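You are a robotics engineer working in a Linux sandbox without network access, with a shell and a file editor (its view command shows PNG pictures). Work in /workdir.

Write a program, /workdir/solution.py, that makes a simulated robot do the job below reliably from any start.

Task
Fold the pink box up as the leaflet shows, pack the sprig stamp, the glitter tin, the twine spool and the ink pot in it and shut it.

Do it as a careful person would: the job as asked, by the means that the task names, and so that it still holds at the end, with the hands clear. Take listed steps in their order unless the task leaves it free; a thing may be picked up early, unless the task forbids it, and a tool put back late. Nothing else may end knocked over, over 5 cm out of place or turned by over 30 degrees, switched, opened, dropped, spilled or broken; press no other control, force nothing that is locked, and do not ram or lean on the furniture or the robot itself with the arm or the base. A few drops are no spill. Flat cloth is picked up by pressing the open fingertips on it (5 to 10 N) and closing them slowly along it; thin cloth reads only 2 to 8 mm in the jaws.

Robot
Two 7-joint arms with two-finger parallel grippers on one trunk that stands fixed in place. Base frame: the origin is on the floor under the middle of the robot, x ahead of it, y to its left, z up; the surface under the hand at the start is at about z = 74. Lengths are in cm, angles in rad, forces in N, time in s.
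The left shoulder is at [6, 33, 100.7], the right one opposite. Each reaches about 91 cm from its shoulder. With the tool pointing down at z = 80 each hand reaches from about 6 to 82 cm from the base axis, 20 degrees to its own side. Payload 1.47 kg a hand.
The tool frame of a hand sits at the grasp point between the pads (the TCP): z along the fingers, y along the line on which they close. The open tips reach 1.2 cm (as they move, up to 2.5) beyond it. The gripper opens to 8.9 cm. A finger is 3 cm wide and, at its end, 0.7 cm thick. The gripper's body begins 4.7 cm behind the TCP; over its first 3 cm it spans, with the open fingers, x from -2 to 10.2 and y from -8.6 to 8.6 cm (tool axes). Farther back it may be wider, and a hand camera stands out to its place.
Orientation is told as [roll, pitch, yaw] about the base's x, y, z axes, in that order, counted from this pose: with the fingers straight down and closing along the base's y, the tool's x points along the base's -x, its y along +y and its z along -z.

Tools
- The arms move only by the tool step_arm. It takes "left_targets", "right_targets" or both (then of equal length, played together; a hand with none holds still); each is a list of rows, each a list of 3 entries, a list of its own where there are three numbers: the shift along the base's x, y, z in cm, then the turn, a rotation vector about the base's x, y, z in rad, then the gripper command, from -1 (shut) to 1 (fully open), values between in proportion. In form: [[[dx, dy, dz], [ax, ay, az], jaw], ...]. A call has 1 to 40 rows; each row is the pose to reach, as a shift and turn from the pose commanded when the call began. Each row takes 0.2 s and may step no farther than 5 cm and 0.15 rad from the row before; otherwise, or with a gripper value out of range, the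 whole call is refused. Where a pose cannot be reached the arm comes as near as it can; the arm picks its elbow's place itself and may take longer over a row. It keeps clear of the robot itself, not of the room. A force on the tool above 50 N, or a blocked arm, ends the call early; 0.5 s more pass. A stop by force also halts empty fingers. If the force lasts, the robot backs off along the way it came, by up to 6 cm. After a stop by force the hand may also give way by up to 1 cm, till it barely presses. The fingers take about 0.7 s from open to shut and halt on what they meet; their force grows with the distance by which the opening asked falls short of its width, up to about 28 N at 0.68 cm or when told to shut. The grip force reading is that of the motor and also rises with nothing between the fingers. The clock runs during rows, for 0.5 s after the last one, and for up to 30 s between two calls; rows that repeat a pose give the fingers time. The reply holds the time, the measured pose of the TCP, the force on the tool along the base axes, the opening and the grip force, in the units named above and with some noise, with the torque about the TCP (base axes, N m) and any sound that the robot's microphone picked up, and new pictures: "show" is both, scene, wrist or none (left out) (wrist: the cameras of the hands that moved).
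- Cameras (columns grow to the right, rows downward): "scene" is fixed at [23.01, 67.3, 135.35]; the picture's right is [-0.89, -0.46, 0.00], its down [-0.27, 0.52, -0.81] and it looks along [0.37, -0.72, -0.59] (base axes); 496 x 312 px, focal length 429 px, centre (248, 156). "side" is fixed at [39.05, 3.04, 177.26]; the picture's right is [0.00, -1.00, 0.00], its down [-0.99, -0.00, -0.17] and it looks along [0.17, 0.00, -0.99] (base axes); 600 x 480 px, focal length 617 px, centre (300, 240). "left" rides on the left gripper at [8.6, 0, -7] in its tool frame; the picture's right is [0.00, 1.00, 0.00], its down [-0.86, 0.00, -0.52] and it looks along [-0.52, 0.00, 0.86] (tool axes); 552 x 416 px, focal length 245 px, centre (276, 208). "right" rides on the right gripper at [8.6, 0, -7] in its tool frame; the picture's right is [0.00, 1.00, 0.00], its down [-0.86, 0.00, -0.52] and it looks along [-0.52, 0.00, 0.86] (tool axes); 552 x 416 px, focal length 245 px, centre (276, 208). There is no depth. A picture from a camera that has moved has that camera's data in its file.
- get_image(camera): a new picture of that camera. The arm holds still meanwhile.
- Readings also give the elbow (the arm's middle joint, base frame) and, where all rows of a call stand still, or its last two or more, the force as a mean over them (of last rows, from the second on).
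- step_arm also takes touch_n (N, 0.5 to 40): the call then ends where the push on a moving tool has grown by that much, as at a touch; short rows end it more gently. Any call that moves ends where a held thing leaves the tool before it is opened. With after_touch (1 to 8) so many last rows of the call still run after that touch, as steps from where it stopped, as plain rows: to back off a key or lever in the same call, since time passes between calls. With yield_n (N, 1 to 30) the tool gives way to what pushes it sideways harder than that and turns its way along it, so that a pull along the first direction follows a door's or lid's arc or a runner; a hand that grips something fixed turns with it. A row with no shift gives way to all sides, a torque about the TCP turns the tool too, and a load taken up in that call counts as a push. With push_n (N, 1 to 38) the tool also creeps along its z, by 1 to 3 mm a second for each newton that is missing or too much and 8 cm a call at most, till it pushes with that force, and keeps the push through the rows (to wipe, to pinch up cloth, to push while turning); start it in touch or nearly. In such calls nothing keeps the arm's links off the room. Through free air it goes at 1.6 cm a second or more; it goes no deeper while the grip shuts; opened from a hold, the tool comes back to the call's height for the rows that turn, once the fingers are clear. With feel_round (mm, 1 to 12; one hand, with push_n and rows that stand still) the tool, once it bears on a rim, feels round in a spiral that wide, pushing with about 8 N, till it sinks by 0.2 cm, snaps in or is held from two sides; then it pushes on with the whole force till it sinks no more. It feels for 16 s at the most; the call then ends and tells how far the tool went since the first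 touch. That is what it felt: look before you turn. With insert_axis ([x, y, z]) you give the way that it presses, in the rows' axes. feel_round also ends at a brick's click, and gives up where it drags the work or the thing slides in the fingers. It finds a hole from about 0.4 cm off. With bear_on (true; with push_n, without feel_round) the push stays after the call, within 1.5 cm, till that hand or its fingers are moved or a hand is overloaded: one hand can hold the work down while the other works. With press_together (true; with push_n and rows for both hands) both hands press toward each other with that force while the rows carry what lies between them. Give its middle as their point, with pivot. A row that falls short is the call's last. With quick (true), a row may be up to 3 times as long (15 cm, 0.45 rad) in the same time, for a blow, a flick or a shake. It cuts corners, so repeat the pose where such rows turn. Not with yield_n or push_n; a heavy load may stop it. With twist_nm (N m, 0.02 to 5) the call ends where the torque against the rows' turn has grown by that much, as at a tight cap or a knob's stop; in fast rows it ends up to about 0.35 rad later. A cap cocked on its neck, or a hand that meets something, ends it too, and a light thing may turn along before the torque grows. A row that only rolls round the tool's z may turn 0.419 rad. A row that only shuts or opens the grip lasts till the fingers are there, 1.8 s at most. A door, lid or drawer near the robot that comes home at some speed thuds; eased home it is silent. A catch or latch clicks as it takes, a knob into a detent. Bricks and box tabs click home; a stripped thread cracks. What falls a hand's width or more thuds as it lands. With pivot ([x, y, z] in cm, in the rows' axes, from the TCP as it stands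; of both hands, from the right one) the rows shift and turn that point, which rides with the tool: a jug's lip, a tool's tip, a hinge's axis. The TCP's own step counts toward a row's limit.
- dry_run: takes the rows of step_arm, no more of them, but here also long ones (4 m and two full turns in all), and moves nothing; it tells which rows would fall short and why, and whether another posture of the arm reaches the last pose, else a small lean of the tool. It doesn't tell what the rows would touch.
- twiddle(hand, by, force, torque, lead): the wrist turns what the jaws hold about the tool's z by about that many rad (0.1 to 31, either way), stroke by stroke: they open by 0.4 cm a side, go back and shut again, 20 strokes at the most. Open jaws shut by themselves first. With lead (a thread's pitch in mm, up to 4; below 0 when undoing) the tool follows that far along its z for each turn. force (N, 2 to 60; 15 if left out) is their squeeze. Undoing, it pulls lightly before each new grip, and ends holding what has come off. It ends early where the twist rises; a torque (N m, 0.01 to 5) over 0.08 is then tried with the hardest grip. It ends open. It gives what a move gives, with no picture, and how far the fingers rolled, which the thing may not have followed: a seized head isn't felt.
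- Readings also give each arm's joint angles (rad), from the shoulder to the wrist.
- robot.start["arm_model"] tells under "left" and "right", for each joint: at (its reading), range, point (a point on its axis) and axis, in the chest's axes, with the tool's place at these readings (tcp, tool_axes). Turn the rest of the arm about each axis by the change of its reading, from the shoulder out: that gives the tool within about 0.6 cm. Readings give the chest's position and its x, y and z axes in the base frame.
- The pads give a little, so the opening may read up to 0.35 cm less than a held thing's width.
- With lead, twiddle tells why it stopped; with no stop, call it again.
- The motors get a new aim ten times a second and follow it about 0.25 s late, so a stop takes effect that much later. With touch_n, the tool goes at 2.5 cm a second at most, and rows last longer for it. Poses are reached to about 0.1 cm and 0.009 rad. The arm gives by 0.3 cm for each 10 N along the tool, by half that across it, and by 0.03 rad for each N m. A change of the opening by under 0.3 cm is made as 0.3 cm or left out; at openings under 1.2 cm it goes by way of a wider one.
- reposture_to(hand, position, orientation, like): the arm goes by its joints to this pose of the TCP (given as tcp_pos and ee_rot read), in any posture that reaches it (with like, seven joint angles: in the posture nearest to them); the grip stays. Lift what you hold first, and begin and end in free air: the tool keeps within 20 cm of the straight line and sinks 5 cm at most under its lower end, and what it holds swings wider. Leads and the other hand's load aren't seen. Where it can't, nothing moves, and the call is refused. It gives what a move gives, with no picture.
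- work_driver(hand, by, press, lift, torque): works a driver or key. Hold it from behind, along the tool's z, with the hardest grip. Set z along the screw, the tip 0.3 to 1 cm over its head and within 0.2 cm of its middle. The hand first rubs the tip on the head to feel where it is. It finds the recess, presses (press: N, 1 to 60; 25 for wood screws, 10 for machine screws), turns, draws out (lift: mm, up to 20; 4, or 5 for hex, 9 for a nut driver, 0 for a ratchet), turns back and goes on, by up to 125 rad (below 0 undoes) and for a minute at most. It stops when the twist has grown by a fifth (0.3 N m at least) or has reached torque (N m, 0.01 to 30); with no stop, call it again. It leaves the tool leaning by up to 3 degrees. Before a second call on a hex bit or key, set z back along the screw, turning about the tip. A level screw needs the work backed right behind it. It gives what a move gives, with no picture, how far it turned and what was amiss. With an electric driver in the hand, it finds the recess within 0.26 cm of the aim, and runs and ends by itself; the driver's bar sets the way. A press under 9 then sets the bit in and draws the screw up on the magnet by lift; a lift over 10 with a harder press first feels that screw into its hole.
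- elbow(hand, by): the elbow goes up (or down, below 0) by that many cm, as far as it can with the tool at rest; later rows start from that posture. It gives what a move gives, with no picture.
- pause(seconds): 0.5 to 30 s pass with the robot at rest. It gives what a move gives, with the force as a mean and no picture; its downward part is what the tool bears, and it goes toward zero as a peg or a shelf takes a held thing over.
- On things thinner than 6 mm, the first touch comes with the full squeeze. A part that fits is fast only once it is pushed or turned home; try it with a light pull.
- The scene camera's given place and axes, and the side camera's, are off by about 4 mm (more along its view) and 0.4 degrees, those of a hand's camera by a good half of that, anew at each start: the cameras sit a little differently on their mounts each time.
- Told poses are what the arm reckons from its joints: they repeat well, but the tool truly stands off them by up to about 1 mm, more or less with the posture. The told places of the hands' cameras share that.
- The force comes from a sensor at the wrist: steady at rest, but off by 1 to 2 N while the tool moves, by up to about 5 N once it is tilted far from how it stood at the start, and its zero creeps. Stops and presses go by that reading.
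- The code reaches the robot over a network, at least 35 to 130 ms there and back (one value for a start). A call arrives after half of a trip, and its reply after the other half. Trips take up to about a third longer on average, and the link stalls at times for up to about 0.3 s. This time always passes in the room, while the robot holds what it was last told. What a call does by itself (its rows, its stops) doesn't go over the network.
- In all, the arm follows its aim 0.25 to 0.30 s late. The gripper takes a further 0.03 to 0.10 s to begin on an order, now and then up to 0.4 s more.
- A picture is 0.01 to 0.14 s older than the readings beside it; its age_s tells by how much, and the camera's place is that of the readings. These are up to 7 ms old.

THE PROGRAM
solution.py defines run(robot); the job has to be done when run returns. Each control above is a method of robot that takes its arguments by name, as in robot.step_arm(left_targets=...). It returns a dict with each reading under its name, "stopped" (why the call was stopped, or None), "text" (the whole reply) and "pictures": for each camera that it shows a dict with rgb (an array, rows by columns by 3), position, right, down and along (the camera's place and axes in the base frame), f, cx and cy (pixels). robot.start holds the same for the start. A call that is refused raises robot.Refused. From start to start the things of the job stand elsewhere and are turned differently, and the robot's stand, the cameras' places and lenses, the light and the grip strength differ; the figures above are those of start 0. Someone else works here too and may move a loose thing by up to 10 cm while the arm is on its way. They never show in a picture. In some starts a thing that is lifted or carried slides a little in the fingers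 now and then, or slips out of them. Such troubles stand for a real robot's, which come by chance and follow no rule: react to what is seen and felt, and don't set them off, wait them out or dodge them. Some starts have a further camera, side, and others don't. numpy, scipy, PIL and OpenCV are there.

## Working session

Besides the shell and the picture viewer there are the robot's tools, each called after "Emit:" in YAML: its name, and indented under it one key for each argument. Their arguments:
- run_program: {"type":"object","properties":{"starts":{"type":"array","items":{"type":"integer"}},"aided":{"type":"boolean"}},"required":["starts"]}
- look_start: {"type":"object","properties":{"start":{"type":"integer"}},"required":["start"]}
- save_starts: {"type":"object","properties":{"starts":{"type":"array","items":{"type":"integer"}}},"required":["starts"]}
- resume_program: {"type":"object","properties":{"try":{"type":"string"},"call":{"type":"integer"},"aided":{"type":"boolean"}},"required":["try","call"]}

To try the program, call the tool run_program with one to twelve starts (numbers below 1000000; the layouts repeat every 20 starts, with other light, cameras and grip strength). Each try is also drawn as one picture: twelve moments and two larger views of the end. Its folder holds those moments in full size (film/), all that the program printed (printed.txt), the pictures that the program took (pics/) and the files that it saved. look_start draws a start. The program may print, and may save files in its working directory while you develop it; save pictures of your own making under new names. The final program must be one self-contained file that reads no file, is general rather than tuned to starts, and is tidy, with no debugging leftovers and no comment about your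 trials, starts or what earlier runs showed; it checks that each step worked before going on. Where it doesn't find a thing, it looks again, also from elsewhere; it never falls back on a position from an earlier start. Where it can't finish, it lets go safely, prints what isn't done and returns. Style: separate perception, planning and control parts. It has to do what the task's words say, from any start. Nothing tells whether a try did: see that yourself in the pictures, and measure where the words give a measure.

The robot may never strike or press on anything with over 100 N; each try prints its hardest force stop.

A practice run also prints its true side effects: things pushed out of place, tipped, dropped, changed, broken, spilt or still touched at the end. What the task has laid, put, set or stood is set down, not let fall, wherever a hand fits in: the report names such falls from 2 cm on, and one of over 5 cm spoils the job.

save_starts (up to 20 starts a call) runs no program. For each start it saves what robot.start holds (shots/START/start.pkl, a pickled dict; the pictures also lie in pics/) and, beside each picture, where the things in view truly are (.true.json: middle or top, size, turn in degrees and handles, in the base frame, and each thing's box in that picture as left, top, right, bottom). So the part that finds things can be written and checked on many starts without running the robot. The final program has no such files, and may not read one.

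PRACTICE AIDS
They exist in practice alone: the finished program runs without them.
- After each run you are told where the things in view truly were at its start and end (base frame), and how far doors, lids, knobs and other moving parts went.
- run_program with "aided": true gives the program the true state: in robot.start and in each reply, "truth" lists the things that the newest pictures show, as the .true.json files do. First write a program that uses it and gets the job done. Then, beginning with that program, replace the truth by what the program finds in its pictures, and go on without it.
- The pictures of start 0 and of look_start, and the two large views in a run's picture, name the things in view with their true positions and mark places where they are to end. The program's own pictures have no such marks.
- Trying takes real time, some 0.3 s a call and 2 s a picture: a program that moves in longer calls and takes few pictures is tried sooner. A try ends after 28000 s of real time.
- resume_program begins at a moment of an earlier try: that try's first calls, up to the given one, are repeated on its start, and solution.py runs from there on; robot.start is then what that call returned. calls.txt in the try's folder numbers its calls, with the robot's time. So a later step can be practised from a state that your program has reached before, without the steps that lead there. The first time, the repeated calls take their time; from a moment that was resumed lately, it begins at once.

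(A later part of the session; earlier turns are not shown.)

Emit:
run_program:
  starts: [2,4,15,9,14,17,19,20,21,36]
  aided: true

```text
start 2: the program ran to its end; ended at 1257 s after 598 calls; force stops 0; side effects: none; picture: runs/070_start2/film.png
truly, at the start (base frame, cm): pink box middle [45.3, 9.8, 74.1], turned -165.0 degrees; sprig stamp middle [57.6, -39.5, 75.1], turned 161.0 degrees; pink box inside top [45.4, 9.6, 74.3], turned -165.0 degrees; glitter tin middle [73.2, 34.6, 75.0], turned -118.0 degrees; twine spool middle [66.6, -26.3, 75.0], turned -157.0 degrees; ink pot middle [49.7, 40.0, 75.0], turned -156.0 degrees; pink box right lid wing middle [41.2, -12.7, 74.1], turned to 0.0 degrees (shut 90.0, open 0.0); pink box lid middle [50.7, -9.8, 74.1], turned to 0.0 degrees (shut 90.0, open 0.0); pink box back wall middle [48.1, -0.3, 74.1], turned to -0.0 degrees (shut 90.0, open 0.0); pink box right back ear middle [37.5, -3.1, 74.1], turned to 0.0 degrees (shut 90.0, open 0.0); pink box lid flap middle [53.2, -18.9, 74.1], turned to 0.0 degrees (shut 90.0, open 0.0); pink box left lid wing middle [60.3, -7.5, 74.1], turned to 0.0 degrees (shut 90.0, open 0.0); pink box left back ear middle [58.5, 2.7, 74.1], turned to 0.0 degrees (shut 90.0, open 0.0); pink box right side middle [34.8, 6.9, 74.1], turned to 0.0 degrees (shut 90.0, open 0.0); pink box front wall middle [42.6, 19.8, 74.1], turned to -0.0 degrees (shut 90.0, open 0.0); pink box wall top middle [41.9, 22.3, 74.1], turned to -0.0 degrees (shut 90.0, open 0.0)
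truly, at the end (base frame, cm): pink box middle [45.2, 7.8, 74.1], turned 178.0 degrees; sprig stamp middle [48.6, 5.2, 75.4], turned 177.0 degrees; pink box inside top [45.2, 7.6, 74.3], turned 178.0 degrees; glitter tin middle [41.5, 4.8, 75.3], turned -67.0 degrees; twine spool middle [41.6, 10.9, 75.3], turned 134.0 degrees; ink pot middle [49.3, 10.4, 75.4], turned -108.0 degrees; pink box wall top middle [45.5, 15.6, 78.7], turned to 86.2 degrees (shut 90.0, open 0.0); pink box right front ear middle [39.7, 15.8, 76.4], turned to 89.6 degrees (shut 90.0, open 0.0); pink box front wall middle [45.6, 15.9, 76.4], turned to 89.4 degrees (shut 90.0, open 0.0); pink box inner wall middle [45.5, 15.2, 76.5], turned to 92.8 degrees (shut 90.0, open 0.0); pink box lid flap middle [45.5, 14.8, 76.3], turned to 85.2 degrees (shut 90.0, open 0.0); pink box left front ear middle [51.3, 15.4, 76.4], turned to 89.6 degrees (shut 90.0, open 0.0); pink box lid middle [45.2, 7.1, 78.4], turned to 94.5 degrees (shut 90.0, open 0.0); pink box right lid wing middle [37.1, 7.6, 76.6], turned to 92.8 degrees (shut 90.0, open 0.0); pink box right side middle [36.6, 8.1, 76.4], turned to 89.5 degrees (shut 90.0, open 0.0); pink box left lid wing middle [53.4, 7.0, 76.6], turned to 91.0 degrees (shut 90.0, open 0.0)
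truly, parts that move: pink box right lid wing turns from 90 (shut) to 0 (open) degrees: 0 at the start, 0 to 156.1 on the way, 92.8 at the end; pink box lid turns from 90 (shut) to 0 (open) degrees: 0 at the start, -0.8 to 94.5 on the way, 94.5 at the end; pink box back wall turns from 90 (shut) to 0 (open) degrees: -0 at the start, -0.1 to 90.6 on the way, 87.5 at the end; pink box right back ear turns from 90 (shut) to 0 (open) degrees: 0 at the start, 0 to 150.4 on the way, 89.8 at the end; pink box lid flap turns from 90 (shut) to 0 (open) degrees: 0 at the start, 0 to 117.5 on the way, 85.2 at the end; pink box left lid wing turns from 90 (shut) to 0 (open) degrees: 0 at the start, -0.1 to 153 on the way, 91 at the end; pink box left back ear turns from 90 (shut) to 0 (open) degrees: 0 at the start, 0 to 148.2 on the way, 89.8 at the end; pink box right side turns from 90 (shut) to 0 (open) degrees: 0 at the start, 0 to 92.2 on the way, 89.5 at the end
Could not raise the sides and roll the front wall in yet: the inner wall has sprung out
Could not raise the sides and roll the front wall in yet: the fingers did not close on the front wall
Could not raise the sides and roll the front wall in yet: the right hand found nothing to press on
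The box is folded, packed and shut.
end call 598 t 1257 views 125

start 4: the program ran to its end; ended at 1082 s after 534 calls; force stops 0; side effects: none; picture: runs/070_start4/film.png
truly, at the start (base frame, cm): pink box middle [46.2, 12.5, 74.1], turned 180.0 degrees; sprig stamp middle [50.7, -25.9, 75.1], turned -114.0 degrees; pink box inside top [46.2, 12.3, 74.3], turned 180.0 degrees; glitter tin middle [54.2, 34.6, 75.0], turned 50.0 degrees; twine spool middle [60.2, -28.7, 75.0], turned -69.0 degrees; ink pot middle [51.9, 42.0, 75.0], turned 142.0 degrees; pink box inner wall middle [46.3, 28.0, 74.1], turned to 0.0 degrees (shut 90.0, open 0.0); pink box wall top middle [46.3, 25.5, 74.1], turned to -0.0 degrees (shut 90.0, open 0.0); pink box front wall middle [46.3, 22.9, 74.1], turned to -0.0 degrees (shut 90.0, open 0.0); pink box right lid wing middle [36.1, -8.1, 74.1], turned to 0.0 degrees (shut 90.0, open 0.0); pink box lid middle [46.1, -7.8, 74.1], turned to 0.0 degrees (shut 90.0, open 0.0); pink box right front ear middle [35.4, 23.2, 74.1], turned to -0.0 degrees (shut 90.0, open 0.0); pink box left front ear middle [57.2, 23.1, 74.1], turned to -0.0 degrees (shut 90.0, open 0.0); pink box lid flap middle [46.0, -17.3, 74.1], turned to 0.0 degrees (shut 90.0, open 0.0); pink box right back ear middle [35.2, 2.2, 74.1], turned to 0.0 degrees (shut 90.0, open 0.0); pink box back wall middle [46.1, 2.1, 74.1], turned to -0.0 degrees (shut 90.0, open 0.0)
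truly, at the end (base frame, cm): pink box middle [50.3, 6.1, 74.1], turned 179.0 degrees; pink box inside top [50.3, 5.9, 74.3], turned 179.0 degrees; glitter tin middle [46.7, 2.9, 75.3], turned 76.0 degrees; ink pot middle [54.3, 8.7, 75.4], turned -171.0 degrees; pink box wall top middle [50.5, 13.9, 78.7], turned to 83.9 degrees (shut 90.0, open 0.0); pink box right front ear middle [44.7, 14.1, 76.4], turned to 89.6 degrees (shut 90.0, open 0.0); pink box front wall middle [50.5, 14.3, 76.4], turned to 89.4 degrees (shut 90.0, open 0.0); pink box inner wall middle [50.5, 13.6, 76.5], turned to 95.1 degrees (shut 90.0, open 0.0); pink box lid flap middle [50.5, 13.1, 76.3], turned to 85.3 degrees (shut 90.0, open 0.0); pink box right side middle [41.7, 6.3, 76.4], turned to 89.4 degrees (shut 90.0, open 0.0); pink box right lid wing middle [42.2, 5.8, 76.7], turned to 92.7 degrees (shut 90.0, open 0.0); pink box left front ear middle [56.3, 13.8, 76.4], turned to 89.6 degrees (shut 90.0, open 0.0); pink box lid middle [50.3, 5.4, 78.4], turned to 94.3 degrees (shut 90.0, open 0.0); pink box right back ear middle [44.0, -1.6, 76.4], turned to 89.9 degrees (shut 90.0, open 0.0); pink box back wall middle [50.1, -2.2, 76.4], turned to 87.5 degrees (shut 90.0, open 0.0); pink box left lid wing middle [58.4, 5.4, 76.7], turned to 92.5 degrees (shut 90.0, open 0.0)
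truly, parts that move: pink box inner wall turns from 90 (shut) to 0 (open) degrees: 0 at the start, -1.5 to 117.2 on the way, 95.1 at the end; pink box wall top turns from 90 (shut) to 0 (open) degrees: -0 at the start, -0 to 98.4 on the way, 83.9 at the end; pink box front wall turns from 90 (shut) to 0 (open) degrees: -0 at the start, -0 to 90.5 on the way, 89.4 at the end; pink box right lid wing turns from 90 (shut) to 0 (open) degrees: 0 at the start, 0 to 155.9 on the way, 92.7 at the end; pink box lid turns from 90 (shut) to 0 (open) degrees: 0 at the start, -0.8 to 94.3 on the way, 94.3 at the end; pink box right front ear turns from 90 (shut) to 0 (open) degrees: -0 at the start, -0 to 150.6 on the way, 89.6 at the end; pink box left front ear turns from 90 (shut) to 0 (open) degrees: -0 at the start, -0 to 149.8 on the way, 89.6 at the end; pink box lid flap turns from 90 (shut) to 0 (open) degrees: 0 at the start, 0 to 117.9 on the way, 85.3 at the end
Could not raise the sides and roll the front wall in yet: the right hand found nothing to press on
Could not raise the sides and roll the front wall in yet: the fingers did not close on the front wall
The box is folded, packed and shut.
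end call 534 t 1082 views 110

start 15: the program ran to its end; ended at 702 s after 341 calls; force stops 0; side effects: none; picture: runs/070_start15/film.png
truly, at the start (base frame, cm): pink box middle [43.3, -9.5, 74.1], turned -15.0 degrees; sprig stamp middle [73.8, -35.5, 75.1], turned 130.0 degrees; pink box inside top [43.4, -9.3, 74.3], turned -15.0 degrees; glitter tin middle [65.5, 24.0, 75.0], turned 121.0 degrees; twine spool middle [40.3, -34.8, 75.0], turned 122.0 degrees; ink pot middle [34.9, 27.0, 75.0], turned 45.0 degrees; pink box right front ear middle [51.1, -22.6, 74.1], turned to -0.0 degrees (shut 90.0, open 0.0); pink box inner wall middle [39.3, -24.5, 74.1], turned to 0.0 degrees (shut 90.0, open 0.0); pink box wall top middle [40.0, -22.1, 74.1], turned to -0.0 degrees (shut 90.0, open 0.0); pink box front wall middle [40.7, -19.6, 74.1], turned to -0.0 degrees (shut 90.0, open 0.0); pink box right side middle [53.9, -12.3, 74.1], turned to 0.0 degrees (shut 90.0, open 0.0); pink box left front ear middle [30.1, -17.0, 74.1], turned to -0.0 degrees (shut 90.0, open 0.0); pink box left lid wing middle [39.0, 13.0, 74.1], turned to 0.0 degrees (shut 90.0, open 0.0); pink box left side middle [32.8, -6.7, 74.1], turned to 0.0 degrees (shut 90.0, open 0.0); pink box left back ear middle [35.5, 3.3, 74.1], turned to 0.0 degrees (shut 90.0, open 0.0); pink box lid middle [48.5, 10.2, 74.1], turned to 0.0 degrees (shut 90.0, open 0.0)
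truly, at the end (base frame, cm): pink box middle [43.4, -7.0, 74.2], turned -2.0 degrees; sprig stamp middle [73.8, -35.5, 75.1], turned 130.0 degrees; pink box inside top [43.4, -6.9, 74.3], turned -2.0 degrees; glitter tin middle [65.5, 24.0, 75.0], turned 121.0 degrees; twine spool middle [40.3, -34.8, 75.0], turned 122.0 degrees; ink pot middle [33.5, 36.8, 75.1], turned 45.0 degrees; pink box inner wall middle [43.1, -16.8, 78.9], turned to 60.2 degrees (shut 90.0, open 0.0); pink box wall top middle [43.1, -18.6, 77.4], turned to 47.0 degrees (shut 90.0, open 0.0); pink box left front ear middle [35.5, -14.4, 77.7], turned to 93.3 degrees (shut 90.0, open 0.0); pink box front wall middle [43.1, -16.9, 75.6], turned to 40.4 degrees (shut 90.0, open 0.0); pink box right front ear middle [50.9, -14.9, 77.7], turned to 93.3 degrees (shut 90.0, open 0.0); pink box lid flap middle [44.3, 22.7, 74.2], turned to 0.0 degrees (shut 90.0, open 0.0); pink box lid middle [44.0, 13.3, 74.1], turned to -0.0 degrees (shut 90.0, open 0.0); pink box left lid wing middle [34.1, 13.9, 74.2], turned to 0.1 degrees (shut 90.0, open 0.0); pink box left side middle [33.4, -6.7, 76.0], turned to 53.7 degrees (shut 90.0, open 0.0); pink box right lid wing middle [54.0, 13.3, 74.2], turned to 0.0 degrees (shut 90.0, open 0.0)
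truly, parts that move: pink box right front ear turns from 90 (shut) to 0 (open) degrees: -0 at the start, -0 to 151.7 on the way, 93.3 at the end; pink box inner wall turns from 90 (shut) to 0 (open) degrees: 0 at the start, -1.5 to 110.2 on the way, 60.2 at the end; pink box wall top turns from 90 (shut) to 0 (open) degrees: -0 at the start, -0 to 98.7 on the way, 47 at the end; pink box front wall turns from 90 (shut) to 0 (open) degrees: -0 at the start, -0 to 90.5 on the way, 40.4 at the end; pink box right side turns from 90 (shut) to 0 (open) degrees: 0 at the start, 0 to 92 on the way, 53.1 at the end; pink box left front ear turns from 90 (shut) to 0 (open) degrees: -0 at the start, -0 to 152.7 on the way, 93.3 at the end; pink box left lid wing turns from 90 (shut) to 0 (open) degrees: 0 at the start, 0 to 0.1 on the way, 0.1 at the end; pink box left side turns from 90 (shut) to 0 (open) degrees: 0 at the start, 0 to 92 on the way, 53.7 at the end
Could not raise the sides and roll the front wall in yet: a side has got away
Could not raise the sides and roll the front wall in yet: the fingers did not close on the front wall
Could not raise the sides and roll the front wall in yet: the left hand found nothing to press on
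Could not raise the sides and roll the front wall in yet: the left hand found nothing to press on
Not done: raise the sides and roll the front wall in; fold the wings and the flap up; raise the back wall; pack the items; shut the lid
end call 341 t 702 views 72

start 9: the program ran to its end; ended at 1004 s after 493 calls; force stops 0; side effects: none; picture: runs/070_start9/film.png
truly, at the start (base frame, cm): pink box middle [41.5, 0.2, 74.1], turned -19.0 degrees; sprig stamp middle [55.9, -16.9, 75.1], turned -49.0 degrees; pink box inside top [41.5, 0.4, 74.3], turned -19.0 degrees; glitter tin middle [78.2, 25.5, 75.0], turned -30.0 degrees; twine spool middle [34.7, -27.8, 75.0], turned -116.0 degrees; ink pot middle [57.9, 34.9, 75.0], turned -145.0 degrees; pink box lid flap middle [51.4, 28.3, 74.1], turned to 0.0 degrees (shut 90.0, open 0.0); pink box lid middle [48.2, 19.4, 74.1], turned to 0.0 degrees (shut 90.0, open 0.0); pink box left lid wing middle [39.0, 22.9, 74.1], turned to 0.0 degrees (shut 90.0, open 0.0); pink box right front ear middle [48.2, -13.5, 74.1], turned to -0.0 degrees (shut 90.0, open 0.0); pink box wall top middle [37.2, -12.1, 74.1], turned to -0.0 degrees (shut 90.0, open 0.0); pink box right lid wing middle [57.7, 16.3, 74.1], turned to 0.0 degrees (shut 90.0, open 0.0); pink box inner wall middle [36.3, -14.5, 74.1], turned to 0.0 degrees (shut 90.0, open 0.0); pink box front wall middle [38.0, -9.6, 74.1], turned to -0.0 degrees (shut 90.0, open 0.0); pink box back wall middle [45.0, 10.0, 74.1], turned to -0.0 degrees (shut 90.0, open 0.0); pink box left back ear middle [34.7, 13.6, 74.1], turned to 0.0 degrees (shut 90.0, open 0.0)
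truly, at the end (base frame, cm): pink box middle [45.3, -7.8, 74.1], turned -2.0 degrees; sprig stamp middle [49.0, -4.4, 75.4], turned 178.0 degrees; pink box inside top [45.3, -7.7, 74.3], turned -2.0 degrees; glitter tin middle [41.7, -4.6, 75.3], turned 25.0 degrees; twine spool middle [41.7, -10.4, 75.3], turned -175.0 degrees; ink pot middle [48.9, -10.4, 75.4], turned -89.0 degrees; pink box wall top middle [45.1, -15.7, 78.7], turned to 86.3 degrees (shut 90.0, open 0.0); pink box left front ear middle [39.3, -15.5, 76.4], turned to 89.6 degrees (shut 90.0, open 0.0); pink box front wall middle [45.1, -16.0, 76.4], turned to 89.4 degrees (shut 90.0, open 0.0); pink box inner wall middle [45.1, -15.3, 76.5], turned to 92.7 degrees (shut 90.0, open 0.0); pink box lid flap middle [45.1, -14.9, 76.3], turned to 85.6 degrees (shut 90.0, open 0.0); pink box right front ear middle [50.9, -15.8, 76.4], turned to 89.6 degrees (shut 90.0, open 0.0); pink box lid middle [45.3, -7.2, 78.4], turned to 94.2 degrees (shut 90.0, open 0.0); pink box left lid wing middle [37.3, -7.2, 76.7], turned to 94.6 degrees (shut 90.0, open 0.0); pink box left side middle [36.6, -7.6, 76.4], turned to 89.4 degrees (shut 90.0, open 0.0); pink box right lid wing middle [53.5, -7.6, 76.7], turned to 91.6 degrees (shut 90.0, open 0.0)
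truly, parts that move: pink box lid flap turns from 90 (shut) to 0 (open) degrees: 0 at the start, 0 to 118.7 on the way, 85.6 at the end; pink box lid turns from 90 (shut) to 0 (open) degrees: 0 at the start, -0.8 to 94.2 on the way, 94.2 at the end; pink box left lid wing turns from 90 (shut) to 0 (open) degrees: 0 at the start, 0 to 158.8 on the way, 94.6 at the end; pink box right front ear turns from 90 (shut) to 0 (open) degrees: -0 at the start, -0 to 151.3 on the way, 89.6 at the end; pink box wall top turns from 90 (shut) to 0 (open) degrees: -0 at the start, -0 to 93.8 on the way, 86.3 at the end; pink box right lid wing turns from 90 (shut) to 0 (open) degrees: 0 at the start, 0 to 153.8 on the way, 91.6 at the end; pink box inner wall turns from 90 (shut) to 0 (open) degrees: 0 at the start, -1.5 to 111.1 on the way, 92.7 at the end; pink box front wall turns from 90 (shut) to 0 (open) degrees: -0 at the start, -0 to 90.5 on the way, 89.4 at the end
The box is folded, packed and shut.
end call 493 t 1004 views 99

start 14: the program ran to its end; ended at 656 s after 319 calls; force stops 0; side effects: none; picture: runs/070_start14/film.png
truly, at the start (base frame, cm): pink box middle [39.6, 3.2, 74.1], turned 167.0 degrees; sprig stamp middle [57.0, -10.3, 75.1], turned -21.0 degrees; pink box inside top [39.6, 3.0, 74.3], turned 167.0 degrees; glitter tin middle [49.1, 38.8, 75.0], turned 62.0 degrees; twine spool middle [49.8, -32.1, 75.0], turned -73.0 degrees; ink pot middle [70.4, 30.8, 75.0], turned 133.0 degrees; pink box left lid wing middle [44.6, -19.1, 74.1], turned to 0.0 degrees (shut 90.0, open 0.0); pink box lid middle [35.0, -16.6, 74.1], turned to 0.0 degrees (shut 90.0, open 0.0); pink box left back ear middle [47.8, -9.4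, 74.1], turned to 0.0 degrees (shut 90.0, open 0.0); pink box back wall middle [37.2, -6.9, 74.1], turned to -0.0 degrees (shut 90.0, open 0.0); pink box lid flap middle [32.8, -25.8, 74.1], turned to 0.0 degrees (shut 90.0, open 0.0); pink box right lid wing middle [25.2, -14.6, 74.1], turned to 0.0 degrees (shut 90.0, open 0.0); pink box inner wall middle [43.2, 18.4, 74.1], turned to 0.0 degrees (shut 90.0, open 0.0); pink box left side middle [50.3, 0.7, 74.1], turned to 0.0 degrees (shut 90.0, open 0.0); pink box wall top middle [42.6, 15.9, 74.1], turned to -0.0 degrees (shut 90.0, open 0.0); pink box front wall middle [42.0, 13.4, 74.1], turned to -0.0 degrees (shut 90.0, open 0.0)
truly, at the end (base frame, cm): pink box middle [45.2, 6.7, 74.2], turned 176.0 degrees; sprig stamp middle [67.2, -32.2, 75.1], turned -21.0 degrees; pink box inside top [45.2, 6.6, 74.3], turned 176.0 degrees; glitter tin middle [49.1, 38.8, 75.0], turned 62.0 degrees; twine spool middle [56.6, -36.6, 75.0], turned -74.0 degrees; ink pot middle [70.4, 30.8, 75.0], turned 133.0 degrees; pink box inner wall middle [45.9, 16.5, 78.9], turned to 55.5 degrees (shut 90.0, open 0.0); pink box wall top middle [46.0, 18.4, 77.3], turned to 51.8 degrees (shut 90.0, open 0.0); pink box right front ear middle [38.1, 14.9, 77.7], turned to 92.1 degrees (shut 90.0, open 0.0); pink box lid flap middle [43.3, -23.0, 74.2], turned to 0.0 degrees (shut 90.0, open 0.0); pink box front wall middle [45.9, 16.6, 75.6], turned to 38.7 degrees (shut 90.0, open 0.0); pink box left front ear middle [53.4, 13.9, 77.7], turned to 92.1 degrees (shut 90.0, open 0.0); pink box lid middle [43.9, -13.6, 74.2], turned to -0.0 degrees (shut 90.0, open 0.0); pink box right lid wing middle [34.0, -13.2, 74.2], turned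 to 0.1 degrees (shut 90.0, open 0.0); pink box right side middle [35.3, 7.4, 76.0], turned to 53.8 degrees (shut 90.0, open 0.0); pink box left lid wing middle [53.8, -14.5, 74.2], turned to 0.1 degrees (shut 90.0, open 0.0)
truly, parts that move: pink box left lid wing turns from 90 (shut) to 0 (open) degrees: 0 at the start, 0 to 0.1 on the way, 0.1 at the end; pink box lid turns from 90 (shut) to 0 (open) degrees: 0 at the start, -0.1 to 0.1 on the way, -0 at the end; pink box left back ear turns from 90 (shut) to 0 (open) degrees: 0 at the start, 0 to 149.8 on the way, 89.2 at the end; pink box back wall turns from 90 (shut) to 0 (open) degrees: -0 at the start, -0.1 to 0.6 on the way, 0 at the end; pink box lid flap turns from 90 (shut) to 0 (open) degrees: 0 at the start, 0 to 0 on the way, 0 at the end; pink box right lid wing turns from 90 (shut) to 0 (open) degrees: 0 at the start, 0 to 0.1 on the way, 0.1 at the end; pink box inner wall turns from 90 (shut) to 0 (open) degrees: 0 at the start, -1.4 to 98.3 on the way, 55.5 at the end; pink box left side turns from 90 (shut) to 0 (open) degrees: 0 at the start, 0 to 92 on the way, 53 at the end
Could not raise the sides and roll the front wall in yet: the fingers did not close on the front wall
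Could not raise the sides and roll the front wall in yet: the right hand found nothing to press on
Could not raise the sides and roll the front wall in yet: the right hand found nothing to press on
Could not raise the sides and roll the front wall in yet: the right hand found nothing to press on
Not done: raise the sides and roll the front wall in; fold the wings and the flap up; raise the back wall; pack the items; shut the lid
end call 319 t 656 views 62

start 17: the program ran to its end; ended at 856 s after 401 calls; force stops 0; side effects: none; picture: runs/070_start17/film.png
truly, at the start (base frame, cm): pink box middle [44.1, 12.4, 74.1], turned -176.0 degrees; sprig stamp middle [42.3, -30.4, 75.1], turned -153.0 degrees; pink box inside top [44.1, 12.2, 74.3], turned -176.0 degrees; glitter tin middle [69.9, 36.5, 75.0], turned -175.0 degrees; twine spool middle [63.1, -19.6, 75.0], turned 113.0 degrees; ink pot middle [54.5, 39.3, 75.0], turned 149.0 degrees; pink box front wall middle [43.4, 22.8, 74.1], turned to -0.0 degrees (shut 90.0, open 0.0); pink box wall top middle [43.2, 25.4, 74.1], turned to -0.0 degrees (shut 90.0, open 0.0); pink box inner wall middle [43.1, 27.9, 74.1], turned to 0.0 degrees (shut 90.0, open 0.0); pink box right lid wing middle [35.5, -8.9, 74.1], turned to 0.0 degrees (shut 90.0, open 0.0); pink box right front ear middle [32.5, 22.3, 74.1], turned to -0.0 degrees (shut 90.0, open 0.0); pink box lid middle [45.4, -7.9, 74.1], turned to 0.0 degrees (shut 90.0, open 0.0); pink box right side middle [33.2, 11.7, 74.1], turned to 0.0 degrees (shut 90.0, open 0.0); pink box left front ear middle [54.3, 23.7, 74.1], turned to -0.0 degrees (shut 90.0, open 0.0); pink box lid flap middle [46.0, -17.3, 74.1], turned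 to 0.0 degrees (shut 90.0, open 0.0); pink box right back ear middle [33.9, 1.3, 74.1], turned to 0.0 degrees (shut 90.0, open 0.0)
truly, at the end (base frame, cm): pink box middle [45.3, 6.8, 74.2], turned -177.0 degrees; sprig stamp middle [34.6, -38.0, 75.1], turned -153.0 degrees; pink box inside top [45.3, 6.7, 74.3], turned -177.0 degrees; glitter tin middle [69.9, 36.5, 75.0], turned -175.0 degrees; twine spool middle [64.4, -36.5, 75.0], turned 112.0 degrees; ink pot middle [54.5, 39.3, 75.0], turned 149.0 degrees; pink box inner wall middle [44.5, 19.9, 78.0], turned to 23.2 degrees (shut 90.0, open 0.0); pink box right front ear middle [37.1, 14.2, 77.7], turned to 89.7 degrees (shut 90.0, open 0.0); pink box wall top middle [44.5, 19.5, 75.5], turned to 47.9 degrees (shut 90.0, open 0.0); pink box left front ear middle [52.6, 16.0, 77.6], turned to 72.3 degrees (shut 90.0, open 0.0); pink box lid flap middle [47.1, -22.9, 74.2], turned to 0.1 degrees (shut 90.0, open 0.0); pink box front wall middle [44.6, 17.2, 74.7], turned to 13.7 degrees (shut 90.0, open 0.0); pink box right lid wing middle [36.6, -14.4, 74.2], turned to 0.1 degrees (shut 90.0, open 0.0); pink box lid middle [46.5, -13.5, 74.1], turned to -0.0 degrees (shut 90.0, open 0.0); pink box right side middle [35.3, 6.2, 76.0], turned to 53.6 degrees (shut 90.0, open 0.0); pink box right back ear middle [37.8, -1.8, 77.5], turned to 82.8 degrees (shut 90.0, open 0.0)
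truly, parts that move: pink box front wall turns from 90 (shut) to 0 (open) degrees: -0 at the start, -0 to 88.2 on the way, 13.7 at the end; pink box wall top turns from 90 (shut) to 0 (open) degrees: -0 at the start, -0 to 97.4 on the way, 47.9 at the end; pink box inner wall turns from 90 (shut) to 0 (open) degrees: 0 at the start, -1.5 to 46 on the way, 23.2 at the end; pink box right lid wing turns from 90 (shut) to 0 (open) degrees: 0 at the start, 0 to 0.1 on the way, 0.1 at the end; pink box right front ear turns from 90 (shut) to 0 (open) degrees: -0 at the start, -0 to 150.3 on the way, 89.7 at the end; pink box lid turns from 90 (shut) to 0 (open) degrees: 0 at the start, 0 to 0 on the way, -0 at the end; pink box right side turns from 90 (shut) to 0 (open) degrees: 0 at the start, 0 to 92 on the way, 53.6 at the end; pink box left front ear turns from 90 (shut) to 0 (open) degrees: -0 at the start, -0 to 150 on the way, 72.3 at the end
Could not raise the sides and roll the front wall in yet: the inner wall has sprung out
Could not raise the sides and roll the front wall in yet: a side has got away
Could not raise the sides and roll the front wall in yet: the right hand found nothing to press on
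Could not raise the sides and roll the front wall in yet: the right hand found nothing to press on
Not done: raise the sides and roll the front wall in; fold the wings and the flap up; raise the back wall; pack the items; shut the lid
end call 401 t 856 views 71

start 19: the program ran to its end; ended at 231 s after 423 calls; force stops 0; side effects: none; picture: runs/070_start19/film.png
truly, at the start (base frame, cm): pink box middle [44.8, 11.2, 74.1], turned 145.0 degrees; sprig stamp middle [49.5, -13.6, 75.1], turned 138.0 degrees; pink box inside top [44.7, 11.0, 74.3], turned 145.0 degrees; glitter tin middle [68.2, 31.0, 75.0], turned 69.0 degrees; twine spool middle [52.0, -34.6, 75.0], turned -147.0 degrees; ink pot middle [55.8, 35.9, 75.0], turned 144.0 degrees; pink box left lid wing middle [41.1, -11.4, 74.1], turned to 0.0 degrees (shut 90.0, open 0.0); pink box right front ear middle [42.0, 26.2, 74.1], turned to -0.0 degrees (shut 90.0, open 0.0); pink box right side middle [35.8, 17.4, 74.1], turned to 0.0 degrees (shut 90.0, open 0.0); pink box lid middle [33.1, -5.5, 74.1], turned to -0.0 degrees (shut 90.0, open 0.0); pink box lid flap middle [27.7, -13.2, 74.1], turned to 0.0 degrees (shut 90.0, open 0.0); pink box front wall middle [50.7, 19.7, 74.1], turned to -0.0 degrees (shut 90.0, open 0.0); pink box wall top middle [52.2, 21.8, 74.1], turned to -0.0 degrees (shut 90.0, open 0.0); pink box inner wall middle [53.7, 23.9, 74.1], turned to 0.0 degrees (shut 90.0, open 0.0); pink box left back ear middle [47.7, -3.6, 74.1], turned to 0.0 degrees (shut 90.0, open 0.0); pink box back wall middle [38.8, 2.6, 74.1], turned to -0.0 degrees (shut 90.0, open 0.0)
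truly, at the end (base frame, cm): pink box middle [44.8, 11.2, 74.1], turned 145.0 degrees; sprig stamp middle [45.2, -22.1, 75.1], turned 144.0 degrees; pink box inside top [44.7, 11.0, 74.3], turned 145.0 degrees; glitter tin middle [68.2, 31.0, 75.0], turned 69.0 degrees; twine spool middle [56.7, -36.6, 75.0], turned -147.0 degrees; ink pot middle [55.8, 35.9, 75.0], turned 144.0 degrees; pink box right front ear middle [42.0, 26.2, 74.1], turned to -0.0 degrees (shut 90.0, open 0.0); pink box right side middle [35.8, 17.4, 74.1], turned to 0.0 degrees (shut 90.0, open 0.0); pink box front wall middle [50.7, 19.7, 74.1], turned to -0.0 degrees (shut 90.0, open 0.0); pink box wall top middle [52.2, 21.8, 74.1], turned to -0.0 degrees (shut 90.0, open 0.0); pink box inner wall middle [53.7, 23.9, 74.1], turned to 0.0 degrees (shut 90.0, open 0.0); pink box left lid wing middle [41.1, -11.4, 74.1], turned to 0.0 degrees (shut 90.0, open 0.0); pink box lid flap middle [27.7, -13.2, 74.1], turned to 0.0 degrees (shut 90.0, open 0.0); pink box right back ear middle [29.9, 8.9, 74.1], turned to 0.0 degrees (shut 90.0, open 0.0); pink box lid middle [33.1, -5.5, 74.1], turned to -0.0 degrees (shut 90.0, open 0.0); pink box left front ear middle [59.8, 13.7, 74.1], turned to -0.0 degrees (shut 90.0, open 0.0)
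truly, parts that move: pink box left lid wing turns from 90 (shut) to 0 (open) degrees: 0 at the start, 0 to 0 on the way, 0 at the end; pink box right front ear turns from 90 (shut) to 0 (open) degrees: -0 at the start, -0 to -0 on the way, -0 at the end; pink box right side turns from 90 (shut) to 0 (open) degrees: 0 at the start, 0 to 0 on the way, 0 at the end; pink box lid turns from 90 (shut) to 0 (open) degrees: -0 at the start, -0 to -0 on the way, -0 at the end; pink box lid flap turns from 90 (shut) to 0 (open) degrees: 0 at the start, 0 to 0 on the way, 0 at the end; pink box front wall turns from 90 (shut) to 0 (open) degrees: -0 at the start, -0 to -0 on the way, -0 at the end; pink box wall top turns from 90 (shut) to 0 (open) degrees: -0 at the start, -0 to -0 on the way, -0 at the end; pink box inner wall turns from 90 (shut) to 0 (open) degrees: 0 at the start, 0 to 0 on the way, 0 at the end
Could not lay the blank square yet: there is no free place for the sprig stamp
Could not lay the blank square yet: the fingers did not close on the sprig stamp
Could not lay the blank square yet: there is no free place for the sprig stamp
Could not lay the blank square yet: there is no free place for the sprig stamp
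Could not lay the blank square yet: there is no free place for the sprig stamp
end call 423 t 231 views 16

start 20: the program ran to its end; ended at 1243 s after 585 calls; force stops 0; side effects: none; picture: runs/070_start20/film.png
truly, at the start (base frame, cm): pink box middle [54.3, -2.1, 74.1], turned 157.0 degrees; sprig stamp middle [63.8, -23.6, 75.1], turned 163.0 degrees; pink box inside top [54.2, -2.3, 74.3], turned 157.0 degrees; glitter tin middle [68.3, 29.3, 75.0], turned -11.0 degrees; twine spool middle [73.9, -31.1, 75.0], turned -50.0 degrees; ink pot middle [59.1, 29.6, 75.0], turned 159.0 degrees; pink box left lid wing middle [55.4, -25.0, 74.1], turned to 0.0 degrees (shut 90.0, open 0.0); pink box lid middle [46.4, -20.9, 74.1], turned to -0.0 degrees (shut 90.0, open 0.0); pink box lid flap middle [42.7, -29.6, 74.1], turned to 0.0 degrees (shut 90.0, open 0.0); pink box left back ear middle [60.3, -15.9, 74.1], turned to 0.0 degrees (shut 90.0, open 0.0); pink box back wall middle [50.2, -11.8, 74.1], turned to -0.0 degrees (shut 90.0, open 0.0); pink box right lid wing middle [37.1, -17.3, 74.1], turned to 0.0 degrees (shut 90.0, open 0.0); pink box left side middle [64.3, -6.4, 74.1], turned to 0.0 degrees (shut 90.0, open 0.0); pink box right back ear middle [40.2, -7.5, 74.1], turned to 0.0 degrees (shut 90.0, open 0.0); pink box right side middle [44.2, 2.1, 74.1], turned to 0.0 degrees (shut 90.0, open 0.0); pink box left front ear middle [68.5, 3.5, 74.1], turned to -0.0 degrees (shut 90.0, open 0.0)
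truly, at the end (base frame, cm): pink box middle [59.6, 4.7, 74.1], turned 178.0 degrees; sprig stamp middle [63.0, 1.9, 75.4], turned 178.0 degrees; pink box inside top [59.6, 4.5, 74.3], turned 178.0 degrees; glitter tin middle [55.8, 1.8, 75.3], turned 50.0 degrees; twine spool middle [56.1, 7.7, 75.3], turned -114.0 degrees; ink pot middle [63.5, 7.7, 75.4], turned -140.0 degrees; pink box right front ear middle [54.0, 12.7, 76.4], turned to 89.6 degrees (shut 90.0, open 0.0); pink box wall top middle [59.8, 12.6, 78.6], turned to 91.0 degrees (shut 90.0, open 0.0); pink box front wall middle [59.8, 12.9, 76.4], turned to 89.4 degrees (shut 90.0, open 0.0); pink box right side middle [50.9, 5.0, 76.4], turned to 89.5 degrees (shut 90.0, open 0.0); pink box inner wall middle [59.8, 12.2, 76.4], turned to 88.1 degrees (shut 90.0, open 0.0); pink box right lid wing middle [51.5, 4.5, 76.6], turned to 94.5 degrees (shut 90.0, open 0.0); pink box lid flap middle [59.8, 11.7, 76.2], turned to 84.7 degrees (shut 90.0, open 0.0); pink box right back ear middle [53.2, -2.9, 76.4], turned to 89.4 degrees (shut 90.0, open 0.0); pink box lid middle [59.6, 4.0, 78.3], turned to 94.9 degrees (shut 90.0, open 0.0); pink box left front ear middle [65.6, 12.4, 76.4], turned to 89.6 degrees (shut 90.0, open 0.0)
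truly, parts that move: pink box left lid wing turns from 90 (shut) to 0 (open) degrees: 0 at the start, 0 to 151.2 on the way, 90 at the end; pink box lid turns from 90 (shut) to 0 (open) degrees: -0 at the start, -0.8 to 94.9 on the way, 94.9 at the end; pink box lid flap turns from 90 (shut) to 0 (open) degrees: 0 at the start, 0 to 115.2 on the way, 84.7 at the end; pink box left back ear turns from 90 (shut) to 0 (open) degrees: 0 at the start, 0 to 148.8 on the way, 89.4 at the end; pink box back wall turns from 90 (shut) to 0 (open) degrees: -0 at the start, -0.1 to 90.6 on the way, 87.4 at the end; pink box right lid wing turns from 90 (shut) to 0 (open) degrees: 0 at the start, 0 to 159.1 on the way, 94.5 at the end; pink box left side turns from 90 (shut) to 0 (open) degrees: 0 at the start, 0 to 92 on the way, 89.5 at the end; pink box right back ear turns from 90 (shut) to 0 (open) degrees: 0 at the start, 0 to 150.9 on the way, 89.4 at the end
Could not raise the sides and roll the front wall in yet: the front wall does not come off the table
Could not pack the items yet: the fingers did not close on the sprig stamp
The box is folded, packed and shut.
end call 585 t 1243 views 114

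start 21: the program ran to its end; ended at 1206 s after 600 calls; force stops 0; side effects: none; picture: runs/070_start21/film.png
truly, at the start (base frame, cm): pink box middle [50.2, 6.5, 74.1], turned 174.0 degrees; sprig stamp middle [46.7, -33.4, 75.1], turned 28.0 degrees; pink box inside top [50.2, 6.4, 74.3], turned 174.0 degrees; glitter tin middle [70.8, 35.1, 75.0], turned -50.0 degrees; twine spool middle [65.7, -11.8, 75.0], turned -30.0 degrees; ink pot middle [83.6, 27.0, 75.0], turned -155.0 degrees; pink box lid middle [48.1, -13.7, 74.1], turned to 0.0 degrees (shut 90.0, open 0.0); pink box back wall middle [49.1, -3.8, 74.1], turned to -0.0 degrees (shut 90.0, open 0.0); pink box left lid wing middle [57.9, -15.0, 74.1], turned to 0.0 degrees (shut 90.0, open 0.0); pink box right lid wing middle [38.2, -12.9, 74.1], turned to 0.0 degrees (shut 90.0, open 0.0); pink box lid flap middle [47.1, -23.1, 74.1], turned to 0.0 degrees (shut 90.0, open 0.0); pink box left back ear middle [60.0, -4.9, 74.1], turned to 0.0 degrees (shut 90.0, open 0.0); pink box right back ear middle [38.3, -2.6, 74.1], turned to 0.0 degrees (shut 90.0, open 0.0); pink box left side middle [61.1, 5.4, 74.1], turned to 0.0 degrees (shut 90.0, open 0.0); pink box right side middle [39.4, 7.7, 74.1], turned to 0.0 degrees (shut 90.0, open 0.0); pink box right front ear middle [40.5, 18.3, 74.1], turned to -0.0 degrees (shut 90.0, open 0.0)
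truly, at the end (base frame, cm): pink box middle [54.8, 3.6, 74.1], turned 179.0 degrees; sprig stamp middle [58.2, 0.7, 75.4], turned -1.0 degrees; pink box inside top [54.8, 3.4, 74.3], turned 179.0 degrees; glitter tin middle [51.0, 0.1, 75.3], turned 7.0 degrees; twine spool middle [51.2, 6.7, 75.3], turned -81.0 degrees; ink pot middle [58.5, 5.9, 75.4], turned -96.0 degrees; pink box wall top middle [55.0, 11.4, 78.7], turned to 87.0 degrees (shut 90.0, open 0.0); pink box right front ear middle [49.2, 11.5, 76.4], turned to 89.6 degrees (shut 90.0, open 0.0); pink box front wall middle [55.0, 11.8, 76.4], turned to 89.3 degrees (shut 90.0, open 0.0); pink box inner wall middle [55.0, 11.0, 76.5], turned to 92.0 degrees (shut 90.0, open 0.0); pink box lid flap middle [55.0, 10.6, 76.3], turned to 85.0 degrees (shut 90.0, open 0.0); pink box right side middle [46.2, 3.8, 76.4], turned to 89.5 degrees (shut 90.0, open 0.0); pink box right lid wing middle [46.8, 3.3, 76.7], turned to 94.2 degrees (shut 90.0, open 0.0); pink box lid middle [54.8, 2.9, 78.4], turned to 94.7 degrees (shut 90.0, open 0.0); pink box left front ear middle [60.8, 11.3, 76.4], turned to 89.6 degrees (shut 90.0, open 0.0); pink box back wall middle [54.7, -4.7, 76.4], turned to 87.3 degrees (shut 90.0, open 0.0)
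truly, parts that move: pink box lid turns from 90 (shut) to 0 (open) degrees: 0 at the start, -0.7 to 94.7 on the way, 94.7 at the end; pink box back wall turns from 90 (shut) to 0 (open) degrees: -0 at the start, -0.2 to 90.6 on the way, 87.3 at the end; pink box left lid wing turns from 90 (shut) to 0 (open) degrees: 0 at the start, -0.1 to 153.3 on the way, 91.4 at the end; pink box right lid wing turns from 90 (shut) to 0 (open) degrees: 0 at the start, 0 to 158.3 on the way, 94.2 at the end; pink box lid flap turns from 90 (shut) to 0 (open) degrees: 0 at the start, 0 to 123.1 on the way, 85 at the end; pink box left back ear turns from 90 (shut) to 0 (open) degrees: 0 at the start, 0 to 146.3 on the way, 89.5 at the end; pink box right back ear turns from 90 (shut) to 0 (open) degrees: 0 at the start, 0 to 149.2 on the way, 89.5 at the end; pink box left side turns from 90 (shut) to 0 (open) degrees: 0 at the start, 0 to 92 on the way, 89.5 at the end
Could not raise the sides and roll the front wall in yet: the inner wall has sprung out
Could not raise the sides and roll the front wall in yet: the right hand found nothing to press on
Could not raise the sides and roll the front wall in yet: the right hand found nothing to press on
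The box is folded, packed and shut.
end call 600 t 1206 views 119

start 36: the program ran to its end; ended at 889 s after 412 calls; force stops 0; side effects: none; picture: runs/070_start36/film.png
truly, at the start (base frame, cm): pink box middle [51.3, 2.7, 74.1], turned -151.0 degrees; sprig stamp middle [53.0, -34.4, 75.1], turned 39.0 degrees; pink box inside top [51.4, 2.6, 74.3], turned -151.0 degrees; glitter tin middle [62.7, 27.7, 75.0], turned -153.0 degrees; twine spool middle [82.8, -28.2, 75.0], turned -1.0 degrees; ink pot middle [56.0, 34.1, 75.0], turned 1.0 degrees; pink box inner wall middle [43.8, 16.3, 74.1], turned to 0.0 degrees (shut 90.0, open 0.0); pink box wall top middle [45.0, 14.1, 74.1], turned to -0.0 degrees (shut 90.0, open 0.0); pink box front wall middle [46.3, 11.8, 74.1], turned to -0.0 degrees (shut 90.0, open 0.0); pink box right back ear middle [46.8, -11.6, 74.1], turned to 0.0 degrees (shut 90.0, open 0.0); pink box right front ear middle [36.6, 6.8, 74.1], turned to -0.0 degrees (shut 90.0, open 0.0); pink box right lid wing middle [52.7, -20.1, 74.1], turned to 0.0 degrees (shut 90.0, open 0.0); pink box left front ear middle [55.7, 17.4, 74.1], turned to -0.0 degrees (shut 90.0, open 0.0); pink box right side middle [41.8, -2.6, 74.1], turned to 0.0 degrees (shut 90.0, open 0.0); pink box left side middle [60.9, 8.0, 74.1], turned to 0.0 degrees (shut 90.0, open 0.0); pink box lid middle [61.2, -15.0, 74.1], turned to 0.0 degrees (shut 90.0, open 0.0)
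truly, at the end (base frame, cm): pink box middle [53.9, 3.1, 74.2], turned 180.0 degrees; sprig stamp middle [44.6, -42.2, 75.1], turned 37.0 degrees; pink box inside top [53.9, 3.0, 74.3], turned 180.0 degrees; glitter tin middle [46.1, 32.1, 75.0], turned -153.0 degrees; twine spool middle [82.8, -28.2, 75.0], turned -1.0 degrees; ink pot middle [56.0, 34.1, 75.0], turned 1.0 degrees; pink box inner wall middle [54.0, 16.5, 78.0], turned to 15.8 degrees (shut 90.0, open 0.0); pink box right front ear middle [46.3, 11.0, 77.7], turned to 88.7 degrees (shut 90.0, open 0.0); pink box right lid wing middle [44.0, -17.5, 74.2], turned to 0.3 degrees (shut 90.0, open 0.0); pink box lid flap middle [53.9, -26.7, 74.2], turned to 0.0 degrees (shut 90.0, open 0.0); pink box wall top middle [54.0, 15.8, 75.5], turned to 48.1 degrees (shut 90.0, open 0.0); pink box lid middle [53.9, -17.2, 74.1], turned to -0.0 degrees (shut 90.0, open 0.0); pink box right back ear middle [46.0, -4.7, 77.5], turned to 89.7 degrees (shut 90.0, open 0.0); pink box front wall middle [54.0, 13.5, 74.7], turned to 13.4 degrees (shut 90.0, open 0.0); pink box right side middle [44.0, 3.1, 76.0], turned to 53.6 degrees (shut 90.0, open 0.0); pink box left front ear middle [61.8, 11.9, 77.6], turned to 69.2 degrees (shut 90.0, open 0.0)
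truly, parts that move: pink box inner wall turns from 90 (shut) to 0 (open) degrees: 0 at the start, 0 to 35.9 on the way, 15.8 at the end; pink box wall top turns from 90 (shut) to 0 (open) degrees: -0 at the start, -0 to 100.2 on the way, 48.1 at the end; pink box front wall turns from 90 (shut) to 0 (open) degrees: -0 at the start, -0.1 to 90.6 on the way, 13.4 at the end; pink box right back ear turns from 90 (shut) to 0 (open) degrees: 0 at the start, 0 to 153.3 on the way, 89.7 at the end; pink box right front ear turns from 90 (shut) to 0 (open) degrees: -0 at the start, -0 to 150.3 on the way, 88.7 at the end; pink box right lid wing turns from 90 (shut) to 0 (open) degrees: 0 at the start, 0 to 0.3 on the way, 0.3 at the end; pink box left front ear turns from 90 (shut) to 0 (open) degrees: -0 at the start, -0 to 151.5 on the way, 69.2 at the end; pink box right side turns from 90 (shut) to 0 (open) degrees: 0 at the start, 0 to 92 on the way, 53.6 at the end
Could not lay the blank square yet: the fingers did not close on the glitter tin
Could not fold the ears up yet: the far back ear does not stand
Could not raise the sides and roll the front wall in yet: the right hand found nothing to press on
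Could not raise the sides and roll the front wall in yet: the inner wall has sprung out
Could not raise the sides and roll the front wall in yet: the right hand found nothing to press on
end call 412 t 889 views 75
```

```bash
cd /workdir; cat dev/st.sh; for s in 2 4 15 14; do echo "#### $s"; dev/st.sh 70 $s 2 45; done
```

```text
#!/bin/bash
# st.sh run start step [maxlines]: short log of one step
cd /workdir; sed -n "/^== $3/,/^== $(($3+1))/p" runs/$1_start$2/log.txt | grep -v "reposture\|row 1$\|] stops so far" | sed -E 's/ ±.*//; s/front_wall/a/g; s/wall_top/b/g; s/inner_wall/c/g; s/back_wall/bw/g; s/err uv //; s/^(== .) [a-z ]*/\1 /; s/Could not [a-z ]* yet/!!/; s/; the commanded pose.*//; s/  look //; s/ sd [0-9.]+//; s/ +/ /g; s/approached as far as the arm can//' | cut -c1-${W:-150} | head -${4:-60}
#### 2
#### 4
#### 15
#### 14sed: can't read runs/70_start2/log.txt: No such file or directory
sed: can't read runs/70_start4/log.txt: No such file or directory
sed: can't read runs/70_start15/log.txt: No such file or directory
sed: can't read runs/70_start14/log.txt: No such file or directory
```

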